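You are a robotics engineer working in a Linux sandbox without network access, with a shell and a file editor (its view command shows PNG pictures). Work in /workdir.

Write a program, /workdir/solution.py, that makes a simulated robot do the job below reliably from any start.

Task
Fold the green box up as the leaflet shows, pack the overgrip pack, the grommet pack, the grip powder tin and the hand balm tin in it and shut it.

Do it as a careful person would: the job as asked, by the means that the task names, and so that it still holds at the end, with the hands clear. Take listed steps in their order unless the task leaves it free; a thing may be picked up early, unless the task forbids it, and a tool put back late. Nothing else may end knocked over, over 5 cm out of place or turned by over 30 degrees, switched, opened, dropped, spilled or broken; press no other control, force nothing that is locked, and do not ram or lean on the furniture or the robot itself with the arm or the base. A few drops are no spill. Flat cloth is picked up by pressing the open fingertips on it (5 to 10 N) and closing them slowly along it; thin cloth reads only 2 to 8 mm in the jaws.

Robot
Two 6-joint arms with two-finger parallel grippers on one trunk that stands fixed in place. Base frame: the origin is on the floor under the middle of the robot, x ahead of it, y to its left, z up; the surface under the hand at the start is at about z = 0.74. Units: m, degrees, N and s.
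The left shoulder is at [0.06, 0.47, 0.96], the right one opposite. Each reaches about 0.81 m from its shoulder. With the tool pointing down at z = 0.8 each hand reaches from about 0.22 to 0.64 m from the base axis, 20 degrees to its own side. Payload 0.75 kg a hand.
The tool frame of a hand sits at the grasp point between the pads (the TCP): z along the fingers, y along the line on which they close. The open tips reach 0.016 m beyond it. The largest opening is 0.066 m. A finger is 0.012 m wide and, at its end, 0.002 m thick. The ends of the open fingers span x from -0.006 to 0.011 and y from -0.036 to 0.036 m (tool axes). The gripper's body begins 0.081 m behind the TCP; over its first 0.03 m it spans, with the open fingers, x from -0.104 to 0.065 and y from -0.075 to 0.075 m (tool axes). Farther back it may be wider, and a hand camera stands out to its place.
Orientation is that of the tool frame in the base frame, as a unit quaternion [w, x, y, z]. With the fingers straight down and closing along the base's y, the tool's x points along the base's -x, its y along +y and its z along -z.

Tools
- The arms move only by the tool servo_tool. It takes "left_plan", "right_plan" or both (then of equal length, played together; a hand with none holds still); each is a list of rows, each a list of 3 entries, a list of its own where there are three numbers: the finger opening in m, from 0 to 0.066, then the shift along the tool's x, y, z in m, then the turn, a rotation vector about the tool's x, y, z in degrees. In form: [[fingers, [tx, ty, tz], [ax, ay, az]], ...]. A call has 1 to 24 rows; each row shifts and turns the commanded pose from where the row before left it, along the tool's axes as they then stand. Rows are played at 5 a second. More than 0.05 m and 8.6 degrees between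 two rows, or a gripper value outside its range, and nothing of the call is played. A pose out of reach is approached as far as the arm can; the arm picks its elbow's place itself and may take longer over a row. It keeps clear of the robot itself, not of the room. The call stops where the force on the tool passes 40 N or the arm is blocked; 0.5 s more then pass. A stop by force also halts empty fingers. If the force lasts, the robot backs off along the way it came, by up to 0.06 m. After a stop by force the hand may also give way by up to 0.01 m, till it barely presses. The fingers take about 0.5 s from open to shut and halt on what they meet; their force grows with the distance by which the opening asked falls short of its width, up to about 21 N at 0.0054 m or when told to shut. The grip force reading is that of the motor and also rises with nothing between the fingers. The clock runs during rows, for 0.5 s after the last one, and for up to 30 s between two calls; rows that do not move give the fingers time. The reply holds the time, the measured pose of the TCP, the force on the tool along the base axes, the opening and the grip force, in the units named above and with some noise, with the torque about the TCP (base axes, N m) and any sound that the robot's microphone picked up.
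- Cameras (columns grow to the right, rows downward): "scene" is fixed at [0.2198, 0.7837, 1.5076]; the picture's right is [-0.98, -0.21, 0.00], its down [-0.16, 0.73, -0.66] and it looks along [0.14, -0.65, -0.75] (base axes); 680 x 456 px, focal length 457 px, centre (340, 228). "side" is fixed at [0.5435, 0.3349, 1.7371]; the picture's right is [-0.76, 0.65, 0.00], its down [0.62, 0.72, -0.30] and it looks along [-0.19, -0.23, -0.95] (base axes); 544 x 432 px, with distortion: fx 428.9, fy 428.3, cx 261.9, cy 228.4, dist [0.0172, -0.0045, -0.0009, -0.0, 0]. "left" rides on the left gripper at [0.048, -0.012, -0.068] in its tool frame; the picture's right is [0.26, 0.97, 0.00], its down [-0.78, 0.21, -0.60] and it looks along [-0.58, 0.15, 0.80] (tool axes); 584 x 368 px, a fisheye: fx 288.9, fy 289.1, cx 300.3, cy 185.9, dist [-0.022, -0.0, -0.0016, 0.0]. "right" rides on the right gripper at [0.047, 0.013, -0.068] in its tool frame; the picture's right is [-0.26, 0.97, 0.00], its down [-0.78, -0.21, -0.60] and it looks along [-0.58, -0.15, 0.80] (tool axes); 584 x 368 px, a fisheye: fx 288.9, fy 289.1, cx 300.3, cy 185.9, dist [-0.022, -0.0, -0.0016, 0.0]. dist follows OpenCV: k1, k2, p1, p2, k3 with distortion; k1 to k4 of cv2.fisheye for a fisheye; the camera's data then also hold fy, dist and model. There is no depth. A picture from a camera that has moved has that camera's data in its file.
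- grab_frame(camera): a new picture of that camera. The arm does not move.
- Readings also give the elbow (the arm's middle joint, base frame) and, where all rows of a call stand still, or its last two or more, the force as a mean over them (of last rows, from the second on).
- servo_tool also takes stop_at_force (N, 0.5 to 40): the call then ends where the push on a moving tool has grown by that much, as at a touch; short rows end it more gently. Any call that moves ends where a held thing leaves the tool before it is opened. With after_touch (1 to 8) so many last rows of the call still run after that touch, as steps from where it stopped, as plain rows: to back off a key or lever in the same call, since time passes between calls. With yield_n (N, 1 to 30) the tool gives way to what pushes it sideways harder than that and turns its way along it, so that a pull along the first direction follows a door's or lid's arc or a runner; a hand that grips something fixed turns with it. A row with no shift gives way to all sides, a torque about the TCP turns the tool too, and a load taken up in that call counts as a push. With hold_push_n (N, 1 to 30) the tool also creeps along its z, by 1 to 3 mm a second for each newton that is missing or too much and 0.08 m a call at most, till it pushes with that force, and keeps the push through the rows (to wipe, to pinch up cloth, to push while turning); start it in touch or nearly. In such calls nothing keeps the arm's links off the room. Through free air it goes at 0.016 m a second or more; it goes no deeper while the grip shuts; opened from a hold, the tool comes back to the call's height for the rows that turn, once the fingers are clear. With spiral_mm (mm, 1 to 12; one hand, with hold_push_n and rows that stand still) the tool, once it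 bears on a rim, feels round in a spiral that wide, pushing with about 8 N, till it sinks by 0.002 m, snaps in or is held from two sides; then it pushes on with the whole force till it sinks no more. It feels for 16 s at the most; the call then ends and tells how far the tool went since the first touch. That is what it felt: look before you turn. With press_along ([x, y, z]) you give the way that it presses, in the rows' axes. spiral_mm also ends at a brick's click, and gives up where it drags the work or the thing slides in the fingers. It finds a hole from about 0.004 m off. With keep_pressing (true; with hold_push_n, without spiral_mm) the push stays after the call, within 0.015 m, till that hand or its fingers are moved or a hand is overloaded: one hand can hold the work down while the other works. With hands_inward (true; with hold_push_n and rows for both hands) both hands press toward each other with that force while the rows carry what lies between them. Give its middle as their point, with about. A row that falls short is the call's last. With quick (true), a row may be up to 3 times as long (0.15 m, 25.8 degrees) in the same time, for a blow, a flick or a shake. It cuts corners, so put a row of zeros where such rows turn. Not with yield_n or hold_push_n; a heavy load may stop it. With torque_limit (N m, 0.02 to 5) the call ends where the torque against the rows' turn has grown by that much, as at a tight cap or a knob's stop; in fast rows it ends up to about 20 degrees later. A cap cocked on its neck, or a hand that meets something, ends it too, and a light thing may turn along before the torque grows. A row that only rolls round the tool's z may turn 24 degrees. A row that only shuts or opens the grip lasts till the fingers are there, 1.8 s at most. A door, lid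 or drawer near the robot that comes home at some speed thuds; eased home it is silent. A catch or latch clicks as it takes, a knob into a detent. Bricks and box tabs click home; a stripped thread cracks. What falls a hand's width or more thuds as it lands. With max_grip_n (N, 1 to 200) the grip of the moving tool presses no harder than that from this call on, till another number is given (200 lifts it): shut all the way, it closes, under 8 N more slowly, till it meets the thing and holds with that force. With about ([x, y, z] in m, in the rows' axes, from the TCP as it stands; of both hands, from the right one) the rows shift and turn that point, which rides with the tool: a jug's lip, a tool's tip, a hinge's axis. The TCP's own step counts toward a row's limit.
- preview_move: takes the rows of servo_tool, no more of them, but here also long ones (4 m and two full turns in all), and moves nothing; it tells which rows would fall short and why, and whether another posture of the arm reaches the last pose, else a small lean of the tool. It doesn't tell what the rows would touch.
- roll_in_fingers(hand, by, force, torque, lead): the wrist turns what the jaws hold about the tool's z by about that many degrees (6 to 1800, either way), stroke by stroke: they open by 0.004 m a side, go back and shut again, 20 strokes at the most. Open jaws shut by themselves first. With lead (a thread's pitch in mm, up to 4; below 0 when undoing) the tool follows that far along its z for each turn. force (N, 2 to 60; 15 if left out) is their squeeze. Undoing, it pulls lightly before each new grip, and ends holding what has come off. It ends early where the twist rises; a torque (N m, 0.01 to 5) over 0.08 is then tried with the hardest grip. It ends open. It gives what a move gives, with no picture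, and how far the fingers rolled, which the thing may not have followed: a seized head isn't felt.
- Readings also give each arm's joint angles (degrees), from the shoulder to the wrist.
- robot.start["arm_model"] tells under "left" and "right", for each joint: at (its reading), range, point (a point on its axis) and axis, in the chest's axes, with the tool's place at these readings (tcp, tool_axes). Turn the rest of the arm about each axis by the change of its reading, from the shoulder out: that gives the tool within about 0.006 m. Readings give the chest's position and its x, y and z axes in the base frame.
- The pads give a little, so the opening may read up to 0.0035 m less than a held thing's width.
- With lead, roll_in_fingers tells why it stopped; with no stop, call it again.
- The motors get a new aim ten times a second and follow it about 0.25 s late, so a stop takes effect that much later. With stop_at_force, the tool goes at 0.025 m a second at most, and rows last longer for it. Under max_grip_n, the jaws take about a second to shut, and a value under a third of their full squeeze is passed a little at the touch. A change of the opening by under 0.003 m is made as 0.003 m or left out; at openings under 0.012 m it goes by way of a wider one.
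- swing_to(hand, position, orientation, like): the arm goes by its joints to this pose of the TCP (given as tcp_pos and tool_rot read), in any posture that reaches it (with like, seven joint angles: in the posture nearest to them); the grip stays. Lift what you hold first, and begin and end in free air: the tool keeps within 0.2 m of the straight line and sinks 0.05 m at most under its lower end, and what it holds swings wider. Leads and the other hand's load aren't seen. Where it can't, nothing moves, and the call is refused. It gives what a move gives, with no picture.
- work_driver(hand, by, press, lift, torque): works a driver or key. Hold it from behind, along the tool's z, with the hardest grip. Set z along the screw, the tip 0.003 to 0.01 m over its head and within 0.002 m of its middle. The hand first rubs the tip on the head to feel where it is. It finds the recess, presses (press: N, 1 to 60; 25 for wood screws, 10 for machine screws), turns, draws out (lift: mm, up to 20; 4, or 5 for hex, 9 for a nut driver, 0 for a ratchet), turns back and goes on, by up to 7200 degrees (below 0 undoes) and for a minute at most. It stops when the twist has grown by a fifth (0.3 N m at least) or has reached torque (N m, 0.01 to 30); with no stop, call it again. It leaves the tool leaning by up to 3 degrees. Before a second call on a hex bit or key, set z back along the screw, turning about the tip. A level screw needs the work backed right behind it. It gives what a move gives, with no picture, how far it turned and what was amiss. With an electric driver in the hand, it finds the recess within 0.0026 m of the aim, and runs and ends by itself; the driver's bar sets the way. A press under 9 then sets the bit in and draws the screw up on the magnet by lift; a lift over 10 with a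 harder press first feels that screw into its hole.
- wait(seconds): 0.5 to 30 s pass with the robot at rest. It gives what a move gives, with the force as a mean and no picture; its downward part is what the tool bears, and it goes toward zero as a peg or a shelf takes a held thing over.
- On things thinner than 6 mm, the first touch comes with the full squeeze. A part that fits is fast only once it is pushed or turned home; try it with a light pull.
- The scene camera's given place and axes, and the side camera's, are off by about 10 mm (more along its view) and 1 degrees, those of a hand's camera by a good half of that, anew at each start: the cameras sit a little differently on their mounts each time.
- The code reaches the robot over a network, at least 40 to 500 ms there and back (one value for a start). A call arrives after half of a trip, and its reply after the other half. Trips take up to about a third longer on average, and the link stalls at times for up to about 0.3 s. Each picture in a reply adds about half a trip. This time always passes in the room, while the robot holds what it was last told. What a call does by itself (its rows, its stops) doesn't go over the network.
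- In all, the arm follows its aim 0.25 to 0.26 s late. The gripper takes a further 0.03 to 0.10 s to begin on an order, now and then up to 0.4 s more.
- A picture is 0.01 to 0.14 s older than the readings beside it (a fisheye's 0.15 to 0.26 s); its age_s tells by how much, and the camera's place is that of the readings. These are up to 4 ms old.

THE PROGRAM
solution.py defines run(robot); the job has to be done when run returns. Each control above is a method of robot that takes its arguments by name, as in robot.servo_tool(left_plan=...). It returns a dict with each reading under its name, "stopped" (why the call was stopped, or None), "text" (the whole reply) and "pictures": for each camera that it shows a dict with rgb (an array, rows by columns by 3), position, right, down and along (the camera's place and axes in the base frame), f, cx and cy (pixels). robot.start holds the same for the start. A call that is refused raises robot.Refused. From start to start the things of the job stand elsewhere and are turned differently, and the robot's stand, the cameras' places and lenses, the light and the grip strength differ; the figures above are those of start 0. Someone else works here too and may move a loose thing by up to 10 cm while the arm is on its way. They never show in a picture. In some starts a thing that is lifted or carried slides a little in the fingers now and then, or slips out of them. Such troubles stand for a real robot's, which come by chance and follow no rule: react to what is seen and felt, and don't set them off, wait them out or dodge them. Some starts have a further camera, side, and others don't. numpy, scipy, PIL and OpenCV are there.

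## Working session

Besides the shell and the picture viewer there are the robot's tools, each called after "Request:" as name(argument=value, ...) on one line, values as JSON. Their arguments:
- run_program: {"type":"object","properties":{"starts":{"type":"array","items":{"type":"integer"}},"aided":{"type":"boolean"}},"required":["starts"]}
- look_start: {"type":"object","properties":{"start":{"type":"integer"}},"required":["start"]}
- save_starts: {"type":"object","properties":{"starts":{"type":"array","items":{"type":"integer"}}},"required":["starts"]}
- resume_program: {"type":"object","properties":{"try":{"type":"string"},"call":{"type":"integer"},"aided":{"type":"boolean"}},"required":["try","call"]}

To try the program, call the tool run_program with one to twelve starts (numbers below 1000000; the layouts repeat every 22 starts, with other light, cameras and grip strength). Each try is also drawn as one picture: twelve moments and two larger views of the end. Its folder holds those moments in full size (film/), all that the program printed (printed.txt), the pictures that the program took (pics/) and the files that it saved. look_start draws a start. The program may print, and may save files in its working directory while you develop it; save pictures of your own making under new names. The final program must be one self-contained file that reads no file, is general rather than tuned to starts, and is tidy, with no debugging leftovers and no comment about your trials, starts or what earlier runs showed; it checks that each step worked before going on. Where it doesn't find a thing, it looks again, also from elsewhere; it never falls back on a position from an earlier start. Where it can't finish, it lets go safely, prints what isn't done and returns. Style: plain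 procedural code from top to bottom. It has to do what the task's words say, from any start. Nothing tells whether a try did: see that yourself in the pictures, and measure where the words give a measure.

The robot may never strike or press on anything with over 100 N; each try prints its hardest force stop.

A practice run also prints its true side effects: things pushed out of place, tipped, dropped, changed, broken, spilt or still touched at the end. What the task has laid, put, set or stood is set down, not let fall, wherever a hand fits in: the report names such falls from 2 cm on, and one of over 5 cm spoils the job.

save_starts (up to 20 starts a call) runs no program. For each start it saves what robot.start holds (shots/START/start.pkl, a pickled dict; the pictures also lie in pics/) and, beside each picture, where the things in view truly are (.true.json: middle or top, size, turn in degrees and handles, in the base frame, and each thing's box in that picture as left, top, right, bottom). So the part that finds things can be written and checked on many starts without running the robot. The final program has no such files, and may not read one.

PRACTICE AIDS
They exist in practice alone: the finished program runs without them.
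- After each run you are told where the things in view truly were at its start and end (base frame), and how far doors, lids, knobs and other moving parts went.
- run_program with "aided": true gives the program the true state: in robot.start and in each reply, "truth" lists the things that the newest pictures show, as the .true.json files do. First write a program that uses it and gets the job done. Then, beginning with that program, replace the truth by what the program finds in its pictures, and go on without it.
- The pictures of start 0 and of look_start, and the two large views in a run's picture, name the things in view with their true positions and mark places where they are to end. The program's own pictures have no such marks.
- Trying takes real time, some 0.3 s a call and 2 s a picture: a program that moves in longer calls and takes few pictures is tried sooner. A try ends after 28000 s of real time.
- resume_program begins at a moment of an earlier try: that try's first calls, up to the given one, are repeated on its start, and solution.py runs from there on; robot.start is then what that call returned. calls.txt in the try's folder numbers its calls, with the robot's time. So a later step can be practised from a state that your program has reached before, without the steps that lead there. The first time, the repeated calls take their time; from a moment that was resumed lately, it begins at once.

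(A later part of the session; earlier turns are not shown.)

Request:
run_program(starts=[121,122,123,124,125,126,127,128,129,130], aided=true)

```text
start 121: the program ran to its end; ended at 1667 s after 790 calls; force stops 1, the hardest at 40 N; side effects: none; picture: runs/063_start121/film.png
truly, at the start (base frame, m): green box middle [0.373, 0.183, 0.741], turned 0.0 degrees; overgrip pack middle [0.4, -0.089, 0.758], turned 4.0 degrees; green box inside top [0.373, 0.185, 0.743], turned 0.0 degrees; grommet pack middle [0.48, -0.083, 0.758], turned 4.0 degrees; grip powder tin middle [0.406, -0.194, 0.758], turned 4.0 degrees; hand balm tin middle [0.486, -0.188, 0.758], turned 4.0 degrees; goods board middle [0.442, -0.141, 0.746], turned 4.0 degrees; green box front wall middle [0.373, 0.08, 0.741], turned to -0.0 degrees (shut 90.0, open 0.0); green box wall top middle [0.373, 0.05, 0.741], turned to -0.0 degrees (shut 90.0, open 0.0); green box left front ear middle [0.26, 0.081, 0.741], turned to -0.0 degrees (shut 90.0, open 0.0); green box left side middle [0.26, 0.183, 0.741], turned to -0.0 degrees (shut 90.0, open 0.0); green box inner wall middle [0.373, 0.02, 0.741], turned to -0.0 degrees (shut 90.0, open 0.0); green box right front ear middle [0.486, 0.08, 0.741], turned to -0.0 degrees (shut 90.0, open 0.0); green box right side middle [0.486, 0.183, 0.741], turned to -0.0 degrees (shut 90.0, open 0.0); green box back wall middle [0.373, 0.286, 0.741], turned to -0.0 degrees (shut 90.0, open 0.0); green box left back ear middle [0.26, 0.286, 0.741], turned to 0.0 degrees (shut 90.0, open 0.0)
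truly, at the end (base frame, m): green box middle [0.357, 0.091, 0.741], turned -6.0 degrees; overgrip pack middle [0.331, 0.125, 0.753], turned 84.0 degrees; green box inside top [0.358, 0.092, 0.743], turned -6.0 degrees; grommet pack middle [0.391, 0.118, 0.753], turned 84.0 degrees; grip powder tin middle [0.385, 0.065, 0.753], turned 119.0 degrees; hand balm tin middle [0.325, 0.067, 0.753], turned 59.0 degrees; goods board middle [0.442, -0.141, 0.746], turned 4.0 degrees; green box wall top middle [0.35, 0.017, 0.795], turned to 87.5 degrees (shut 90.0, open 0.0); green box lid middle [0.358, 0.098, 0.791], turned to 94.8 degrees (shut 90.0, open 0.0); green box front wall middle [0.35, 0.014, 0.768], turned to 89.5 degrees (shut 90.0, open 0.0); green box inner wall middle [0.351, 0.021, 0.769], turned to 91.7 degrees (shut 90.0, open 0.0); green box left front ear middle [0.294, 0.023, 0.767], turned to 89.6 degrees (shut 90.0, open 0.0); green box lid flap middle [0.351, 0.026, 0.766], turned to 84.9 degrees (shut 90.0, open 0.0); green box right front ear middle [0.407, 0.012, 0.768], turned to 89.6 degrees (shut 90.0, open 0.0); green box left lid wing middle [0.278, 0.103, 0.771], turned to 95.2 degrees (shut 90.0, open 0.0); green box left side middle [0.272, 0.099, 0.768], turned to 91.4 degrees (shut 90.0, open 0.0)
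truly, parts that move: green box front wall turns from 90 (shut) to 0 (open) degrees: -0 at the start, -1.7 to 90.6 on the way, 89.5 at the end; green box wall top turns from 90 (shut) to 0 (open) degrees: -0 at the start, -0 to 96.8 on the way, 87.5 at the end; green box left front ear turns from 90 (shut) to 0 (open) degrees: -0 at the start, -27.8 to 148.3 on the way, 89.6 at the end; green box left side turns from 90 (shut) to 0 (open) degrees: -0 at the start, -0 to 148.4 on the way, 91.4 at the end; green box inner wall turns from 90 (shut) to 0 (open) degrees: -0 at the start, -0 to 109.8 on the way, 91.7 at the end; green box right front ear turns from 90 (shut) to 0 (open) degrees: -0 at the start, -23.7 to 145.9 on the way, 89.6 at the end; green box right side turns from 90 (shut) to 0 (open) degrees: -0 at the start, -0 to 146.7 on the way, 89.7 at the end; green box back wall turns from 90 (shut) to 0 (open) degrees: -0 at the start, -1.6 to 90.5 on the way, 87.8 at the end
survey 49; fold_sides 169; fold_ears 282; inner 343; lock_front 384; fold_lid_flaps 548; pack 741; shut_lid 790; DONE

start 122: the program ran to its end; ended at 1904 s after 831 calls; force stops 0; side effects: none; picture: runs/063_start122/film.png
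truly, at the start (base frame, m): green box middle [0.463, 0.154, 0.741], turned 16.0 degrees; overgrip pack middle [0.544, -0.099, 0.758], turned -82.0 degrees; green box inside top [0.462, 0.156, 0.743], turned 16.0 degrees; grommet pack middle [0.555, -0.178, 0.758], turned -82.0 degrees; grip powder tin middle [0.44, -0.111, 0.758], turned -82.0 degrees; hand balm tin middle [0.451, -0.191, 0.758], turned -82.0 degrees; green box left side middle [0.354, 0.124, 0.741], turned to -0.0 degrees (shut 90.0, open 0.0); goods board middle [0.495, -0.144, 0.746], turned -82.0 degrees; green box left back ear middle [0.326, 0.223, 0.741], turned to 0.0 degrees (shut 90.0, open 0.0); green box left front ear middle [0.381, 0.025, 0.741], turned to -0.0 degrees (shut 90.0, open 0.0); green box back wall middle [0.435, 0.254, 0.741], turned to -0.0 degrees (shut 90.0, open 0.0); green box front wall middle [0.49, 0.055, 0.741], turned to -0.0 degrees (shut 90.0, open 0.0); green box wall top middle [0.498, 0.026, 0.741], turned to -0.0 degrees (shut 90.0, open 0.0); green box left lid wing middle [0.31, 0.324, 0.741], turned to 0.0 degrees (shut 90.0, open 0.0); green box inner wall middle [0.506, -0.002, 0.741], turned to 0.0 degrees (shut 90.0, open 0.0); green box lid middle [0.409, 0.348, 0.741], turned to 0.0 degrees (shut 90.0, open 0.0)
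truly, at the end (base frame, m): green box middle [0.363, 0.09, 0.741], turned -9.0 degrees; green box inside top [0.363, 0.091, 0.743], turned -9.0 degrees; green box wall top middle [0.351, 0.017, 0.795], turned to 78.6 degrees (shut 90.0, open 0.0); green box lid middle [0.364, 0.097, 0.791], turned to 94.7 degrees (shut 90.0, open 0.0); green box front wall middle [0.351, 0.014, 0.768], turned to 89.6 degrees (shut 90.0, open 0.0); green box inner wall middle [0.352, 0.021, 0.77], turned to 100.5 degrees (shut 90.0, open 0.0); goods board middle [0.495, -0.144, 0.746], turned -82.0 degrees; green box left lid wing middle [0.285, 0.107, 0.771], turned to 95.7 degrees (shut 90.0, open 0.0); green box left side middle [0.278, 0.104, 0.768], turned to 91.4 degrees (shut 90.0, open 0.0); green box back wall middle [0.376, 0.166, 0.768], turned to 87.8 degrees (shut 90.0, open 0.0); green box right side middle [0.449, 0.076, 0.768], turned to 89.7 degrees (shut 90.0, open 0.0)
truly, parts that move: green box left side turns from 90 (shut) to 0 (open) degrees: -0 at the start, -0 to 146.2 on the way, 91.4 at the end; green box left back ear turns from 90 (shut) to 0 (open) degrees: 0 at the start, -22.7 to 148.8 on the way, 89.5 at the end; green box left front ear turns from 90 (shut) to 0 (open) degrees: -0 at the start, -22.5 to 146.1 on the way, 89.6 at the end; green box back wall turns from 90 (shut) to 0 (open) degrees: -0 at the start, -1.3 to 90.4 on the way, 87.8 at the end; green box front wall turns from 90 (shut) to 0 (open) degrees: -0 at the start, -0.9 to 91.3 on the way, 89.6 at the end; green box wall top turns from 90 (shut) to 0 (open) degrees: -0 at the start, -0 to 80.6 on the way, 78.6 at the end; green box left lid wing turns from 90 (shut) to 0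 (open) degrees: 0 at the start, 0 to 162.9 on the way, 95.7 at the end; green box inner wall turns from 90 (shut) to 0 (open) degrees: 0 at the start, 0 to 123.3 on the way, 100.5 at the end
survey 50; fold_sides 191; fold_ears 324; inner 401; lock_front 441; fold_lid_flaps 612; pack 780; shut_lid 831; DONE

start 123: the program ran to its end; ended at 1637 s after 900 calls; force stops 1, the hardest at 44 N; side effects: none; picture: runs/063_start123/film.png
truly, at the start (base frame, m): green box middle [0.311, 0.163, 0.741], turned 20.0 degrees; overgrip pack middle [0.397, -0.21, 0.758], turned -159.0 degrees; green box inside top [0.31, 0.165, 0.743], turned 20.0 degrees; grommet pack middle [0.323, -0.238, 0.758], turned -159.0 degrees; grip powder tin middle [0.362, -0.111, 0.758], turned -159.0 degrees; hand balm tin middle [0.287, -0.139, 0.758], turned -159.0 degrees; goods board middle [0.342, -0.172, 0.746], turned -159.0 degrees; green box front wall middle [0.346, 0.066, 0.741], turned to -0.0 degrees (shut 90.0, open 0.0); green box wall top middle [0.356, 0.038, 0.741], turned to -0.0 degrees (shut 90.0, open 0.0); green box inner wall middle [0.366, 0.01, 0.741], turned to -0.0 degrees (shut 90.0, open 0.0); green box right side middle [0.417, 0.202, 0.741], turned to -0.0 degrees (shut 90.0, open 0.0); green box right front ear middle [0.452, 0.105, 0.741], turned to -0.0 degrees (shut 90.0, open 0.0); green box left side middle [0.204, 0.125, 0.741], turned to -0.0 degrees (shut 90.0, open 0.0); green box left front ear middle [0.239, 0.029, 0.741], turned to -0.0 degrees (shut 90.0, open 0.0); green box back wall middle [0.276, 0.261, 0.741], turned to -0.0 degrees (shut 90.0, open 0.0); green box right back ear middle [0.382, 0.298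, 0.741], turned to 0.0 degrees (shut 90.0, open 0.0)
truly, at the end (base frame, m): green box middle [0.384, 0.135, 0.742], turned -5.0 degrees; overgrip pack middle [0.359, 0.166, 0.754], turned -95.0 degrees; green box inside top [0.385, 0.137, 0.743], turned -5.0 degrees; grommet pack middle [0.415, 0.121, 0.753], turned -96.0 degrees; grip powder tin middle [0.361, -0.066, 0.758], turned 159.0 degrees; hand balm tin middle [0.278, -0.147, 0.758], turned -157.0 degrees; green box wall top middle [0.378, 0.062, 0.795], turned to 86.5 degrees (shut 90.0, open 0.0); green box inner wall middle [0.379, 0.066, 0.769], turned to 92.7 degrees (shut 90.0, open 0.0); green box front wall middle [0.378, 0.058, 0.768], turned to 89.5 degrees (shut 90.0, open 0.0); green box right side middle [0.471, 0.128, 0.768], turned to 89.2 degrees (shut 90.0, open 0.0); green box left front ear middle [0.321, 0.067, 0.768], turned to 89.6 degrees (shut 90.0, open 0.0); green box right back ear middle [0.448, 0.205, 0.768], turned to 85.3 degrees (shut 90.0, open 0.0); green box left side middle [0.298, 0.142, 0.768], turned to 89.2 degrees (shut 90.0, open 0.0); green box left back ear middle [0.333, 0.215, 0.768], turned to 85.9 degrees (shut 90.0, open 0.0); green box back wall middle [0.393, 0.238, 0.742], turned to -0.0 degrees (shut 90.0, open 0.0); green box lid flap middle [0.408, 0.418, 0.76], turned to 58.7 degrees (shut 90.0, open 0.0)
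truly, parts that move: green box front wall turns from 90 (shut) to 0 (open) degrees: -0 at the start, -1.1 to 90.9 on the way, 89.5 at the end; green box wall top turns from 90 (shut) to 0 (open) degrees: -0 at the start, -0 to 96.2 on the way, 86.5 at the end; green box inner wall turns from 90 (shut) to 0 (open) degrees: -0 at the start, -0 to 109.5 on the way, 92.7 at the end; green box right side turns from 90 (shut) to 0 (open) degrees: -0 at the start, -0 to 145.5 on the way, 89.2 at the end; green box right front ear turns from 90 (shut) to 0 (open) degrees: -0 at the start, -20.2 to 145.2 on the way, 89.6 at the end; green box left side turns from 90 (shut) to 0 (open) degrees: -0 at the start, -0 to 146.4 on the way, 89.2 at the end; green box left front ear turns from 90 (shut) to 0 (open) degrees: -0 at the start, -22.9 to 147.5 on the way, 89.6 at the end; green box back wall turns from 90 (shut) to 0 (open) degrees: -0 at the start, -1.3 to 0.4 on the way, -0 at the end
survey 50; fold_sides 176; fold_ears 300; inner 377; lock_front 419; fold_lid_flaps 590; H[n]['tilt']}" for n in SLOT if n in SEEN])
    ~~~~~^^^^^^
  File "solution.py", line 1436, in stow
    raise RuntimeError(f"the {name} does not go in")
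RuntimeError: the grommet pack does not go in

start 124: the program ran to its end; ended at 1717 s after 894 calls; force stops 2, the hardest at 40 N; side effects: none; picture: runs/063_start124/film.png
truly, at the start (base frame, m): green box middle [0.373, 0.14, 0.741], turned 31.0 degrees; overgrip pack middle [0.417, -0.149, 0.758], turned -76.0 degrees; green box inside top [0.372, 0.141, 0.743], turned 31.0 degrees; grommet pack middle [0.436, -0.227, 0.758], turned -76.0 degrees; grip powder tin middle [0.315, -0.172, 0.758], turned -76.0 degrees; hand balm tin middle [0.334, -0.25, 0.758], turned -76.0 degrees; green box left side middle [0.276, 0.081, 0.741], turned to -0.0 degrees (shut 90.0, open 0.0); goods board middle [0.373, -0.199, 0.746], turned -76.0 degrees; green box left front ear middle [0.33, -0.007, 0.741], turned to -0.0 degrees (shut 90.0, open 0.0); green box front wall middle [0.426, 0.051, 0.741], turned to -0.0 degrees (shut 90.0, open 0.0); green box left back ear middle [0.223, 0.168, 0.741], turned to 0.0 degrees (shut 90.0, open 0.0); green box back wall middle [0.319, 0.228, 0.741], turned to -0.0 degrees (shut 90.0, open 0.0); green box wall top middle [0.442, 0.026, 0.741], turned to -0.0 degrees (shut 90.0, open 0.0); green box inner wall middle [0.457, 0.001, 0.741], turned to 0.0 degrees (shut 90.0, open 0.0); green box right side middle [0.469, 0.199, 0.741], turned to -0.0 degrees (shut 90.0, open 0.0); green box right front ear middle [0.522, 0.111, 0.741], turned to -0.0 degrees (shut 90.0, open 0.0)
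truly, at the end (base frame, m): green box middle [0.353, 0.107, 0.741], turned -7.0 degrees; overgrip pack middle [0.329, 0.141, 0.753], turned -97.0 degrees; green box inside top [0.353, 0.109, 0.743], turned -7.0 degrees; grommet pack middle [0.387, 0.134, 0.753], turned -96.0 degrees; grip powder tin middle [0.38, 0.081, 0.753], turned -53.0 degrees; hand balm tin middle [0.32, 0.087, 0.753], turned -37.0 degrees; goods board middle [0.373, -0.199, 0.746], turned -76.0 degrees; green box lid middle [0.353, 0.114, 0.791], turned to 94.3 degrees (shut 90.0, open 0.0); green box wall top middle [0.344, 0.034, 0.795], turned to 78.2 degrees (shut 90.0, open 0.0); green box front wall middle [0.344, 0.031, 0.768], turned to 89.6 degrees (shut 90.0, open 0.0); green box left lid wing middle [0.273, 0.121, 0.771], turned to 94.7 degrees (shut 90.0, open 0.0); green box inner wall middle [0.345, 0.038, 0.77], turned to 100.9 degrees (shut 90.0, open 0.0); green box left side middle [0.267, 0.117, 0.768], turned to 91.4 degrees (shut 90.0, open 0.0); green box left front ear middle [0.288, 0.041, 0.767], turned to 89.6 degrees (shut 90.0, open 0.0); green box right front ear middle [0.401, 0.028, 0.768], turned to 89.6 degrees (shut 90.0, open 0.0); green box lid flap middle [0.345, 0.042, 0.766], turned to 85.6 degrees (shut 90.0, open 0.0)
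truly, parts that move: green box left side turns from 90 (shut) to 0 (open) degrees: -0 at the start, -0 to 146.5 on the way, 91.4 at the end; green box left front ear turns from 90 (shut) to 0 (open) degrees: -0 at the start, -23.4 to 146.4 on the way, 89.6 at the end; green box front wall turns from 90 (shut) to 0 (open) degrees: -0 at the start, -0.2 to 93.2 on the way, 89.6 at the end; green box left back ear turns from 90 (shut) to 0 (open) degrees: 0 at the start, -23.6 to 149.5 on the way, 89.6 at the end; green box back wall turns from 90 (shut) to 0 (open) degrees: -0 at the start, -1.8 to 90.4 on the way, 88.2 at the end; green box wall top turns from 90 (shut) to 0 (open) degrees: -0 at the start, -0.1 to 80.4 on the way, 78.2 at the end; green box inner wall turns from 90 (shut) to 0 (open) degrees: 0 at the start, 0 to 123.8 on the way, 100.9 at the end; green box right side turns from 90 (shut) to 0 (open) degrees: -0 at the start, -0 to 145 on the way, 89.7 at the end
survey 49; fold_sides 199; fold_ears 313; inner 393; lock_front 433; fold_lid_flaps 626; pack 845; shut_lid 894; DONE

start 125: the program ran to its end; ended at 1890 s after 1051 calls; force stops 1, the hardest at 41 N; side effects: kit balm was dropped, not set down; hand balm tin was let fall 6 cm into its place; picture: runs/063_start125/film.png
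truly, at the start (base frame, m): green box middle [0.402, 0.158, 0.741], turned 29.0 degrees; overgrip pack middle [0.31, -0.195, 0.758], turned 95.0 degrees; green box inside top [0.401, 0.159, 0.743], turned 29.0 degrees; grommet pack middle [0.303, -0.115, 0.758], turned 95.0 degrees; grip powder tin middle [0.415, -0.187, 0.758], turned 95.0 degrees; hand balm tin middle [0.408, -0.107, 0.758], turned 95.0 degrees; goods board middle [0.362, -0.152, 0.746], turned 95.0 degrees; green box left side middle [0.303, 0.103, 0.741], turned to -0.0 degrees (shut 90.0, open 0.0); green box left back ear middle [0.253, 0.193, 0.741], turned to 0.0 degrees (shut 90.0, open 0.0); green box left front ear middle [0.353, 0.013, 0.741], turned to -0.0 degrees (shut 90.0, open 0.0); green box back wall middle [0.352, 0.248, 0.741], turned to -0.0 degrees (shut 90.0, open 0.0); green box front wall middle [0.452, 0.068, 0.741], turned to -0.0 degrees (shut 90.0, open 0.0); green box left lid wing middle [0.213, 0.287, 0.741], turned to 0.0 degrees (shut 90.0, open 0.0); green box wall top middle [0.467, 0.042, 0.741], turned to -0.0 degrees (shut 90.0, open 0.0); green box lid middle [0.304, 0.334, 0.741], turned to 0.0 degrees (shut 90.0, open 0.0); green box inner wall middle [0.481, 0.016, 0.741], turned to -0.0 degrees (shut 90.0, open 0.0)
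truly, at the end (base frame, m): green box middle [0.371, 0.11, 0.741], turned -8.0 degrees; overgrip pack middle [0.345, 0.147, 0.753], turned 82.0 degrees; green box inside top [0.371, 0.112, 0.743], turned -8.0 degrees; grommet pack middle [0.403, 0.138, 0.753], turned 83.0 degrees; grip powder tin middle [0.395, 0.083, 0.753], turned 37.0 degrees; hand balm tin middle [0.205, -0.025, 0.76], turned 153.0 degrees; green box wall top middle [0.361, 0.037, 0.795], turned to 89.0 degrees (shut 90.0, open 0.0); green box lid flap middle [0.408, 0.391, 0.761], turned to 61.6 degrees (shut 90.0, open 0.0); green box front wall middle [0.36, 0.034, 0.768], turned to 89.5 degrees (shut 90.0, open 0.0); green box inner wall middle [0.361, 0.041, 0.768], turned to 90.2 degrees (shut 90.0, open 0.0); green box left lid wing middle [0.318, 0.324, 0.762], turned to 94.7 degrees (shut 90.0, open 0.0); green box left front ear middle [0.304, 0.045, 0.768], turned to 89.6 degrees (shut 90.0, open 0.0); green box right front ear middle [0.418, 0.03, 0.768], turned to 89.6 degrees (shut 90.0, open 0.0); goods board middle [0.362, -0.152, 0.746], turned 95.0 degrees; green box lid middle [0.397, 0.31, 0.741], turned to 0.0 degrees (shut 90.0, open 0.0); green box right lid wing middle [0.479, 0.302, 0.762], turned to 90.7 degrees (shut 90.0, open 0.0)
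truly, parts that move: green box left side turns from 90 (shut) to 0 (open) degrees: -0 at the start, -0 to 144.4 on the way, 89.2 at the end; green box left back ear turns from 90 (shut) to 0 (open) degrees: 0 at the start, -18 to 148.5 on the way, 85.5 at the end; green box left front ear turns from 90 (shut) to 0 (open) degrees: -0 at the start, -17.8 to 145.5 on the way, 89.6 at the end; green box back wall turns from 90 (shut) to 0 (open) degrees: -0 at the start, -1.1 to 0.2 on the way, -0 at the end; green box front wall turns from 90 (shut) to 0 (open) degrees: -0 at the start, -0.1 to 91.2 on the way, 89.5 at the end; green box left lid wing turns from 90 (shut) to 0 (open) degrees: 0 at the start, 0 to 161.9 on the way, 94.7 at the end; green box wall top turns from 90 (shut) to 0 (open) degrees: -0 at the start, -0 to 96.5 on the way, 89 at the end; green box lid turns from 90 (shut) to 0 (open) degrees: 0 at the start, -0.1 to 0.4 on the way, 0 at the end
survey 49; fold_sides 180; fold_ears 315; inner 375; lock_front 416; fold_lid_flaps 610; [n]['tilt']}" for n in SLOT if n in SEEN])
    ~~~~~^^^^^^
  File "solution.py", line 1436, in stow
    raise RuntimeError(f"the {name} does not go in")
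RuntimeError: the hand balm tin does not go in

start 126: the program ran to its end; ended at 1599 s after 883 calls; force stops 0; side effects: none; picture: runs/063_start126/film.png
truly, at the start (base frame, m): green box middle [0.437, 0.128, 0.741], turned 19.0 degrees; overgrip pack middle [0.36, -0.214, 0.758], turned 8.0 degrees; green box inside top [0.436, 0.13, 0.743], turned 19.0 degrees; grommet pack middle [0.439, -0.203, 0.758], turned 8.0 degrees; grip powder tin middle [0.373, -0.319, 0.758], turned 8.0 degrees; hand balm tin middle [0.452, -0.307, 0.758], turned 8.0 degrees; green box left side middle [0.33, 0.092, 0.741], turned to -0.0 degrees (shut 90.0, open 0.0); green box left front ear middle [0.363, -0.005, 0.741], turned to -0.0 degrees (shut 90.0, open 0.0); green box left back ear middle [0.297, 0.189, 0.741], turned to 0.0 degrees (shut 90.0, open 0.0); green box front wall middle [0.47, 0.031, 0.741], turned to -0.0 degrees (shut 90.0, open 0.0); green box back wall middle [0.404, 0.226, 0.741], turned to -0.0 degrees (shut 90.0, open 0.0); green box wall top middle [0.48, 0.002, 0.741], turned to -0.0 degrees (shut 90.0, open 0.0); green box inner wall middle [0.49, -0.025, 0.741], turned to 0.0 degrees (shut 90.0, open 0.0); goods board middle [0.406, -0.263, 0.746], turned 8.0 degrees; green box right side middle [0.544, 0.165, 0.741], turned to -0.0 degrees (shut 90.0, open 0.0); green box left lid wing middle [0.274, 0.289, 0.741], turned to 0.0 degrees (shut 90.0, open 0.0)
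truly, at the end (base frame, m): green box middle [0.373, 0.111, 0.741], turned -6.0 degrees; green box inside top [0.373, 0.112, 0.743], turned -6.0 degrees; goods board middle [0.404, -0.26, 0.746], turned 9.0 degrees; green box lid middle [0.373, 0.118, 0.791], turned to 94.8 degrees (shut 90.0, open 0.0); green box wall top middle [0.365, 0.038, 0.795], turned to 77.7 degrees (shut 90.0, open 0.0); green box left lid wing middle [0.293, 0.124, 0.771], turned to 95.0 degrees (shut 90.0, open 0.0); green box left side middle [0.287, 0.12, 0.768], turned to 91.4 degrees (shut 90.0, open 0.0); green box front wall middle [0.364, 0.034, 0.768], turned to 89.6 degrees (shut 90.0, open 0.0); green box inner wall middle [0.365, 0.041, 0.77], turned to 101.4 degrees (shut 90.0, open 0.0); green box back wall middle [0.381, 0.188, 0.768], turned to 87.8 degrees (shut 90.0, open 0.0); green box lid flap middle [0.366, 0.046, 0.766], turned to 85.0 degrees (shut 90.0, open 0.0); green box right lid wing middle [0.453, 0.107, 0.771], turned to 94.2 degrees (shut 90.0, open 0.0); green box right side middle [0.459, 0.101, 0.768], turned to 89.7 degrees (shut 90.0, open 0.0)
truly, parts that move: green box left side turns from 90 (shut) to 0 (open) degrees: -0 at the start, -0 to 146.1 on the way, 91.4 at the end; green box left front ear turns from 90 (shut) to 0 (open) degrees: -0 at the start, -22.3 to 145.5 on the way, 89.6 at the end; green box left back ear turns from 90 (shut) to 0 (open) degrees: 0 at the start, -22.6 to 148.9 on the way, 89.5 at the end; green box front wall turns from 90 (shut) to 0 (open) degrees: -0 at the start, -1 to 91.5 on the way, 89.6 at the end; green box back wall turns from 90 (shut) to 0 (open) degrees: -0 at the start, -1.1 to 90.4 on the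 way, 87.8 at the end; green box wall top turns from 90 (shut) to 0 (open) degrees: -0 at the start, -0 to 80.6 on the way, 77.7 at the end; green box inner wall turns from 90 (shut) to 0 (open) degrees: 0 at the start, 0 to 123.7 on the way, 101.4 at the end; green box right side turns from 90 (shut) to 0 (open) degrees: -0 at the start, -0 to 145.7 on the way, 89.7 at the end
survey 50; fold_sides 168; fold_ears 292; inner 380; lock_front 420; fold_lid_flaps 602; pack 832; shut_lid 883; DONE

start 127: the program ran to its end; ended at 1785 s after 813 calls; force stops 2, the hardest at 40 N; side effects: none; picture: runs/063_start127/film.png
truly, at the start (base frame, m): green box middle [0.393, 0.269, 0.741], turned 25.0 degrees; overgrip pack middle [0.364, -0.057, 0.758], turned 5.0 degrees; green box inside top [0.392, 0.27, 0.743], turned 25.0 degrees; grommet pack middle [0.444, -0.049, 0.758], turned 5.0 degrees; grip powder tin middle [0.372, -0.161, 0.758], turned 5.0 degrees; hand balm tin middle [0.451, -0.154, 0.758], turned 5.0 degrees; goods board middle [0.407, -0.108, 0.746], turned 5.0 degrees; green box left side middle [0.291, 0.22, 0.741], turned to -0.0 degrees (shut 90.0, open 0.0); green box left front ear middle [0.335, 0.128, 0.741], turned to -0.0 degrees (shut 90.0, open 0.0); green box front wall middle [0.437, 0.176, 0.741], turned to -0.0 degrees (shut 90.0, open 0.0); green box wall top middle [0.45, 0.149, 0.741], turned to -0.0 degrees (shut 90.0, open 0.0); green box inner wall middle [0.463, 0.122, 0.741], turned to -0.0 degrees (shut 90.0, open 0.0); green box left back ear middle [0.247, 0.313, 0.741], turned to 0.0 degrees (shut 90.0, open 0.0); green box back wall middle [0.349, 0.362, 0.741], turned to -0.0 degrees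 (shut 90.0, open 0.0); green box right side middle [0.495, 0.317, 0.741], turned to -0.0 degrees (shut 90.0, open 0.0); green box right front ear middle [0.539, 0.225, 0.741], turned to -0.0 degrees (shut 90.0, open 0.0)
truly, at the end (base frame, m): green box middle [0.363, 0.134, 0.741], turned -5.0 degrees; green box inside top [0.363, 0.136, 0.743], turned -5.0 degrees; goods board middle [0.407, -0.114, 0.746], turned 5.0 degrees; green box lid middle [0.364, 0.141, 0.791], turned to 94.8 degrees (shut 90.0, open 0.0); green box wall top middle [0.357, 0.061, 0.795], turned to 81.9 degrees (shut 90.0, open 0.0); green box left lid wing middle [0.284, 0.146, 0.771], turned to 95.4 degrees (shut 90.0, open 0.0); green box left side middle [0.277, 0.141, 0.768], turned to 91.2 degrees (shut 90.0, open 0.0); green box inner wall middle [0.357, 0.065, 0.769], turned to 97.3 degrees (shut 90.0, open 0.0); green box back wall middle [0.37, 0.212, 0.768], turned to 87.8 degrees (shut 90.0, open 0.0); green box front wall middle [0.357, 0.058, 0.768], turned to 89.5 degrees (shut 90.0, open 0.0); green box right side middle [0.449, 0.127, 0.768], turned to 89.7 degrees (shut 90.0, open 0.0); red t-shirt middle [0.717, -0.294, 0.772], its own corners (two of the hem, then the upper outer ends) [[0.796, -0.29, 0.741], [0.724, -0.298, 0.741], [0.668, -0.196, 0.741], [0.772, -0.371, 0.741]], the middle of its top edge [0.633, -0.272, 0.745], 21% lying open
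truly, parts that move: green box left side turns from 90 (shut) to 0 (open) degrees: -0 at the start, -0 to 146.4 on the way, 91.2 at the end; green box left front ear turns from 90 (shut) to 0 (open) degrees: -0 at the start, -23.2 to 146.8 on the way, 89.6 at the end; green box front wall turns from 90 (shut) to 0 (open) degrees: -0 at the start, -0.1 to 90.7 on the way, 89.5 at the end; green box wall top turns from 90 (shut) to 0 (open) degrees: -0 at the start, -0 to 97.3 on the way, 81.9 at the end; green box inner wall turns from 90 (shut) to 0 (open) degrees: -0 at the start, -0 to 99.5 on the way, 97.3 at the end; green box left back ear turns from 90 (shut) to 0 (open) degrees: 0 at the start, -23.5 to 148.5 on the way, 89.5 at the end; green box back wall turns from 90 (shut) to 0 (open) degrees: -0 at the start, -0.2 to 89.4 on the way, 87.8 at the end; green box right side turns from 90 (shut) to 0 (open) degrees: -0 at the start, -0 to 145.2 on the way, 89.7 at the end
survey 50; fold_sides 169; fold_ears 296; inner 351; lock_front 380; fold_lid_flaps 540; pack 762; shut_lid 813; DONE

start 128: the program ran to its end; ended at 1600 s after 884 calls; force stops 1, the hardest at 40 N; side effects: none; picture: runs/063_start128/film.png
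truly, at the start (base frame, m): green box middle [0.328, 0.17, 0.741], turned -13.0 degrees; overgrip pack middle [0.546, -0.14, 0.758], turned -101.0 degrees; green box inside top [0.329, 0.171, 0.743], turned -13.0 degrees; grommet pack middle [0.531, -0.219, 0.758], turned -101.0 degrees; grip powder tin middle [0.444, -0.118, 0.758], turned -101.0 degrees; hand balm tin middle [0.428, -0.197, 0.758], turned -101.0 degrees; green box front wall middle [0.305, 0.069, 0.741], turned to -0.0 degrees (shut 90.0, open 0.0); green box wall top middle [0.298, 0.04, 0.741], turned to -0.0 degrees (shut 90.0, open 0.0); green box right front ear middle [0.415, 0.044, 0.741], turned to -0.0 degrees (shut 90.0, open 0.0); green box inner wall middle [0.291, 0.011, 0.741], turned to -0.0 degrees (shut 90.0, open 0.0); green box right side middle [0.438, 0.144, 0.741], turned to -0.0 degrees (shut 90.0, open 0.0); green box left front ear middle [0.195, 0.096, 0.741], turned to -0.0 degrees (shut 90.0, open 0.0); green box left side middle [0.218, 0.196, 0.741], turned to -0.0 degrees (shut 90.0, open 0.0); green box back wall middle [0.352, 0.27, 0.741], turned to -0.0 degrees (shut 90.0, open 0.0); green box right back ear middle [0.462, 0.244, 0.741], turned to 0.0 degrees (shut 90.0, open 0.0); green box left back ear middle [0.242, 0.295, 0.741], turned to 0.0 degrees (shut 90.0, open 0.0)
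truly, at the end (base frame, m): green box middle [0.359, 0.103, 0.741], turned -6.0 degrees; green box inside top [0.359, 0.105, 0.743], turned -6.0 degrees; goods board middle [0.485, -0.167, 0.746], turned -101.0 degrees; green box lid middle [0.36, 0.11, 0.791], turned to 94.8 degrees (shut 90.0, open 0.0); green box wall top middle [0.351, 0.03, 0.795], turned to 88.0 degrees (shut 90.0, open 0.0); green box front wall middle [0.351, 0.027, 0.768], turned to 89.5 degrees (shut 90.0, open 0.0); green box left lid wing middle [0.28, 0.117, 0.771], turned to 94.7 degrees (shut 90.0, open 0.0); green box left side middle [0.274, 0.113, 0.768], turned to 91.4 degrees (shut 90.0, open 0.0); green box inner wall middle [0.352, 0.034, 0.769], turned to 91.2 degrees (shut 90.0, open 0.0); green box back wall middle [0.368, 0.18, 0.768], turned to 87.8 degrees (shut 90.0, open 0.0); green box right lid wing middle [0.44, 0.099, 0.771], turned to 93.6 degrees (shut 90.0, open 0.0); green box right side middle [0.445, 0.094, 0.768], turned to 89.7 degrees (shut 90.0, open 0.0); red t-shirt middle [0.667, -0.394, 0.772], its own corners (two of the hem, then the upper outer ends) [[0.746, -0.39, 0.741], [0.674, -0.398, 0.741], [0.618, -0.296, 0.741], [0.722, -0.471, 0.741]], the middle of its top edge [0.583, -0.372, 0.745], 21% lying open; box leaflet middle [0.694, 0.259, 0.873], turned -97.0 degrees
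truly, parts that move: green box front wall turns from 90 (shut) to 0 (open) degrees: -0 at the start, -0.1 to 90.7 on the way, 89.5 at the end; green box wall top turns from 90 (shut) to 0 (open) degrees: -0 at the start, -0 to 97.4 on the way, 88 at the end; green box right front ear turns from 90 (shut) to 0 (open) degrees: -0 at the start, -16.8 to 145.5 on the way, 89.6 at the end; green box inner wall turns from 90 (shut) to 0 (open) degrees: -0 at the start, -0 to 109.9 on the way, 91.2 at the end; green box right side turns from 90 (shut) to 0 (open) degrees: -0 at the start, -0 to 144 on the way, 89.7 at the end; green box left front ear turns from 90 (shut) to 0 (open) degrees: -0 at the start, -22.7 to 147.9 on the way, 89.6 at the end; green box left side turns from 90 (shut) to 0 (open) degrees: -0 at the start, -0 to 146.3 on the way, 91.4 at the end; green box back wall turns from 90 (shut) to 0 (open) degrees: -0 at the start, -0.7 to 90.5 on the way, 87.8 at the end
survey 50; fold_sides 180; fold_ears 303; inner 391; lock_front 433; fold_lid_flaps 604; pack 833; shut_lid 884; DONE

start 129: the program ran to its end; ended at 1631 s after 895 calls; force stops 0; side effects: none; picture: runs/063_start129/film.png
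truly, at the start (base frame, m): green box middle [0.356, 0.1, 0.741], turned 16.0 degrees; overgrip pack middle [0.39, -0.296, 0.758], turned -159.0 degrees; green box inside top [0.355, 0.102, 0.743], turned 16.0 degrees; grommet pack middle [0.316, -0.325, 0.758], turned -159.0 degrees; grip powder tin middle [0.354, -0.198, 0.758], turned -159.0 degrees; hand balm tin middle [0.279, -0.227, 0.758], turned -159.0 degrees; green box front wall middle [0.384, 0.001, 0.741], turned to -0.0 degrees (shut 90.0, open 0.0); green box wall top middle [0.393, -0.028, 0.741], turned to -0.0 degrees (shut 90.0, open 0.0); green box left front ear middle [0.276, -0.03, 0.741], turned to -0.0 degrees (shut 90.0, open 0.0); green box inner wall middle [0.401, -0.056, 0.741], turned to -0.0 degrees (shut 90.0, open 0.0); green box left side middle [0.247, 0.069, 0.741], turned to -0.0 degrees (shut 90.0, open 0.0); green box right front ear middle [0.493, 0.033, 0.741], turned to -0.0 degrees (shut 90.0, open 0.0); green box right side middle [0.464, 0.132, 0.741], turned to -0.0 degrees (shut 90.0, open 0.0); green box back wall middle [0.327, 0.199, 0.741], turned to -0.0 degrees (shut 90.0, open 0.0); green box left back ear middle [0.218, 0.167, 0.741], turned to 0.0 degrees (shut 90.0, open 0.0); green box right back ear middle [0.436, 0.23, 0.741], turned to 0.0 degrees (shut 90.0, open 0.0)
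truly, at the end (base frame, m): green box middle [0.361, 0.087, 0.741], turned -8.0 degrees; green box inside top [0.362, 0.088, 0.743], turned -8.0 degrees; goods board middle [0.335, -0.258, 0.746], turned -159.0 degrees; green box wall top middle [0.351, 0.014, 0.795], turned to 87.3 degrees (shut 90.0, open 0.0); green box front wall middle [0.35, 0.011, 0.768], turned to 89.5 degrees (shut 90.0, open 0.0); green box lid middle [0.363, 0.094, 0.791], turned to 94.8 degrees (shut 90.0, open 0.0); green box inner wall middle [0.351, 0.018, 0.769], turned to 91.9 degrees (shut 90.0, open 0.0); green box lid flap middle [0.352, 0.022, 0.766], turned to 85.0 degrees (shut 90.0, open 0.0); green box left lid wing middle [0.283, 0.103, 0.771], turned to 95.9 degrees (shut 90.0, open 0.0); green box left side middle [0.276, 0.099, 0.768], turned to 90.8 degrees (shut 90.0, open 0.0); green box back wall middle [0.373, 0.164, 0.768], turned to 87.9 degrees (shut 90.0, open 0.0); green box right side middle [0.447, 0.074, 0.768], turned to 89.7 degrees (shut 90.0, open 0.0); red t-shirt middle [0.667, -0.394, 0.772], its own corners (two of the hem, then the upper outer ends) [[0.746, -0.39, 0.741], [0.674, -0.398, 0.741], [0.618, -0.296, 0.741], [0.722, -0.471, 0.741]], the middle of its top edge [0.583, -0.372, 0.745], 21% lying open; box leaflet middle [0.683, 0.231, 0.873], turned -75.0 degrees
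truly, parts that move: green box front wall turns from 90 (shut) to 0 (open) degrees: -0 at the start, -0.1 to 90.9 on the way, 89.5 at the end; green box wall top turns from 90 (shut) to 0 (open) degrees: -0 at the start, -0 to 97.6 on the way, 87.3 at the end; green box left front ear turns from 90 (shut) to 0 (open) degrees: -0 at the start, -23.1 to 146 on the way, 89.6 at the end; green box inner wall turns from 90 (shut) to 0 (open) degrees: -0 at the start, -1.1 to 109.8 on the way, 91.9 at the end; green box left side turns from 90 (shut) to 0 (open) degrees: -0 at the start, -0 to 146.5 on the way, 90.8 at the end; green box right front ear turns from 90 (shut) to 0 (open) degrees: -0 at the start, -18.2 to 145.4 on the way, 89.6 at the end; green box right side turns from 90 (shut) to 0 (open) degrees: -0 at the start, -0 to 144.5 on the way, 89.7 at the end; green box back wall turns from 90 (shut) to 0 (open) degrees: -0 at the start, -1.1 to 90.4 on the way, 87.9 at the end
survey 50; fold_sides 169; fold_ears 303; inner 360; lock_front 402; fold_lid_flaps 573; pack 844; shut_lid 895; DONE

start 130: the program ran to its end; ended at 1913 s after 981 calls; force stops 3, the hardest at 40 N; side effects: none; picture: runs/063_start130/film.png
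truly, at the start (base frame, m): green box middle [0.405, 0.143, 0.741], turned 14.0 degrees; overgrip pack middle [0.295, -0.122, 0.758], turned -4.0 degrees; green box inside top [0.405, 0.145, 0.743], turned 14.0 degrees; grommet pack middle [0.375, -0.127, 0.758], turned -4.0 degrees; grip powder tin middle [0.286, -0.226, 0.758], turned -4.0 degrees; hand balm tin middle [0.366, -0.231, 0.758], turned -4.0 degrees; green box left side middle [0.296, 0.115, 0.741], turned to -0.0 degrees (shut 90.0, open 0.0); green box left back ear middle [0.27, 0.214, 0.741], turned to 0.0 degrees (shut 90.0, open 0.0); green box left front ear middle [0.322, 0.016, 0.741], turned to -0.0 degrees (shut 90.0, open 0.0); green box back wall middle [0.38, 0.243, 0.741], turned to -0.0 degrees (shut 90.0, open 0.0); green box front wall middle [0.431, 0.043, 0.741], turned to -0.0 degrees (shut 90.0, open 0.0); green box wall top middle [0.439, 0.014, 0.741], turned to -0.0 degrees (shut 90.0, open 0.0); goods board middle [0.329, -0.179, 0.746], turned -4.0 degrees; green box inner wall middle [0.446, -0.014, 0.741], turned to -0.0 degrees (shut 90.0, open 0.0); green box right side middle [0.515, 0.171, 0.741], turned to -0.0 degrees (shut 90.0, open 0.0); green box left lid wing middle [0.255, 0.316, 0.741], turned to 0.0 degrees (shut 90.0, open 0.0)
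truly, at the end (base frame, m): green box middle [0.364, 0.103, 0.741], turned -7.0 degrees; green box inside top [0.364, 0.104, 0.743], turned -7.0 degrees; goods board middle [0.329, -0.183, 0.746], turned -4.0 degrees; green box lid middle [0.365, 0.11, 0.791], turned to 94.8 degrees (shut 90.0, open 0.0); green box wall top middle [0.355, 0.03, 0.795], turned to 79.2 degrees (shut 90.0, open 0.0); green box front wall middle [0.354, 0.026, 0.768], turned to 89.6 degrees (shut 90.0, open 0.0); green box left lid wing middle [0.285, 0.117, 0.771], turned to 95.5 degrees (shut 90.0, open 0.0); green box left side middle [0.279, 0.113, 0.768], turned to 91.4 degrees (shut 90.0, open 0.0); green box inner wall middle [0.355, 0.034, 0.77], turned to 99.9 degrees (shut 90.0, open 0.0); green box lid flap middle [0.356, 0.038, 0.766], turned to 85.0 degrees (shut 90.0, open 0.0); green box back wall middle [0.374, 0.18, 0.768], turned to 87.8 degrees (shut 90.0, open 0.0); green box right side middle [0.45, 0.092, 0.768], turned to 89.7 degrees (shut 90.0, open 0.0); red t-shirt middle [0.667, -0.344, 0.772], its own corners (two of the hem, then the upper outer ends) [[0.746, -0.339, 0.741], [0.674, -0.348, 0.741], [0.618, -0.246, 0.741], [0.722, -0.421, 0.741]], the middle of its top edge [0.583, -0.322, 0.745], 21% lying open; box leaflet middle [0.717, 0.183, 0.873], turned -99.0 degrees
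truly, parts that move: green box left side turns from 90 (shut) to 0 (open) degrees: -0 at the start, -0 to 147 on the way, 91.4 at the end; green box left back ear turns from 90 (shut) to 0 (open) degrees: 0 at the start, -25 to 149.6 on the way, 89.5 at the end; green box left front ear turns from 90 (shut) to 0 (open) degrees: -0 at the start, -24.7 to 146.4 on the way, 89.6 at the end; green box back wall turns from 90 (shut) to 0 (open) degrees: -0 at the start, -2.3 to 90.4 on the way, 87.8 at the end; green box front wall turns from 90 (shut) to 0 (open) degrees: -0 at the start, -0.5 to 91.3 on the way, 89.6 at the end; green box wall top turns from 90 (shut) to 0 (open) degrees: -0 at the start, -0 to 82.1 on the way, 79.2 at the end; green box inner wall turns from 90 (shut) to 0 (open) degrees: -0 at the start, -0 to 134.4 on the way, 99.9 at the end; green box right side turns from 90 (shut) to 0 (open) degrees: -0 at the start, -0 to 145.4 on the way, 89.7 at the end
survey 50; fold_sides 190; fold_ears 314; inner 393; inner 430; inner 457; lock_front 503; fold_lid_flaps 696; pack 930; shut_lid 981; DONE
```

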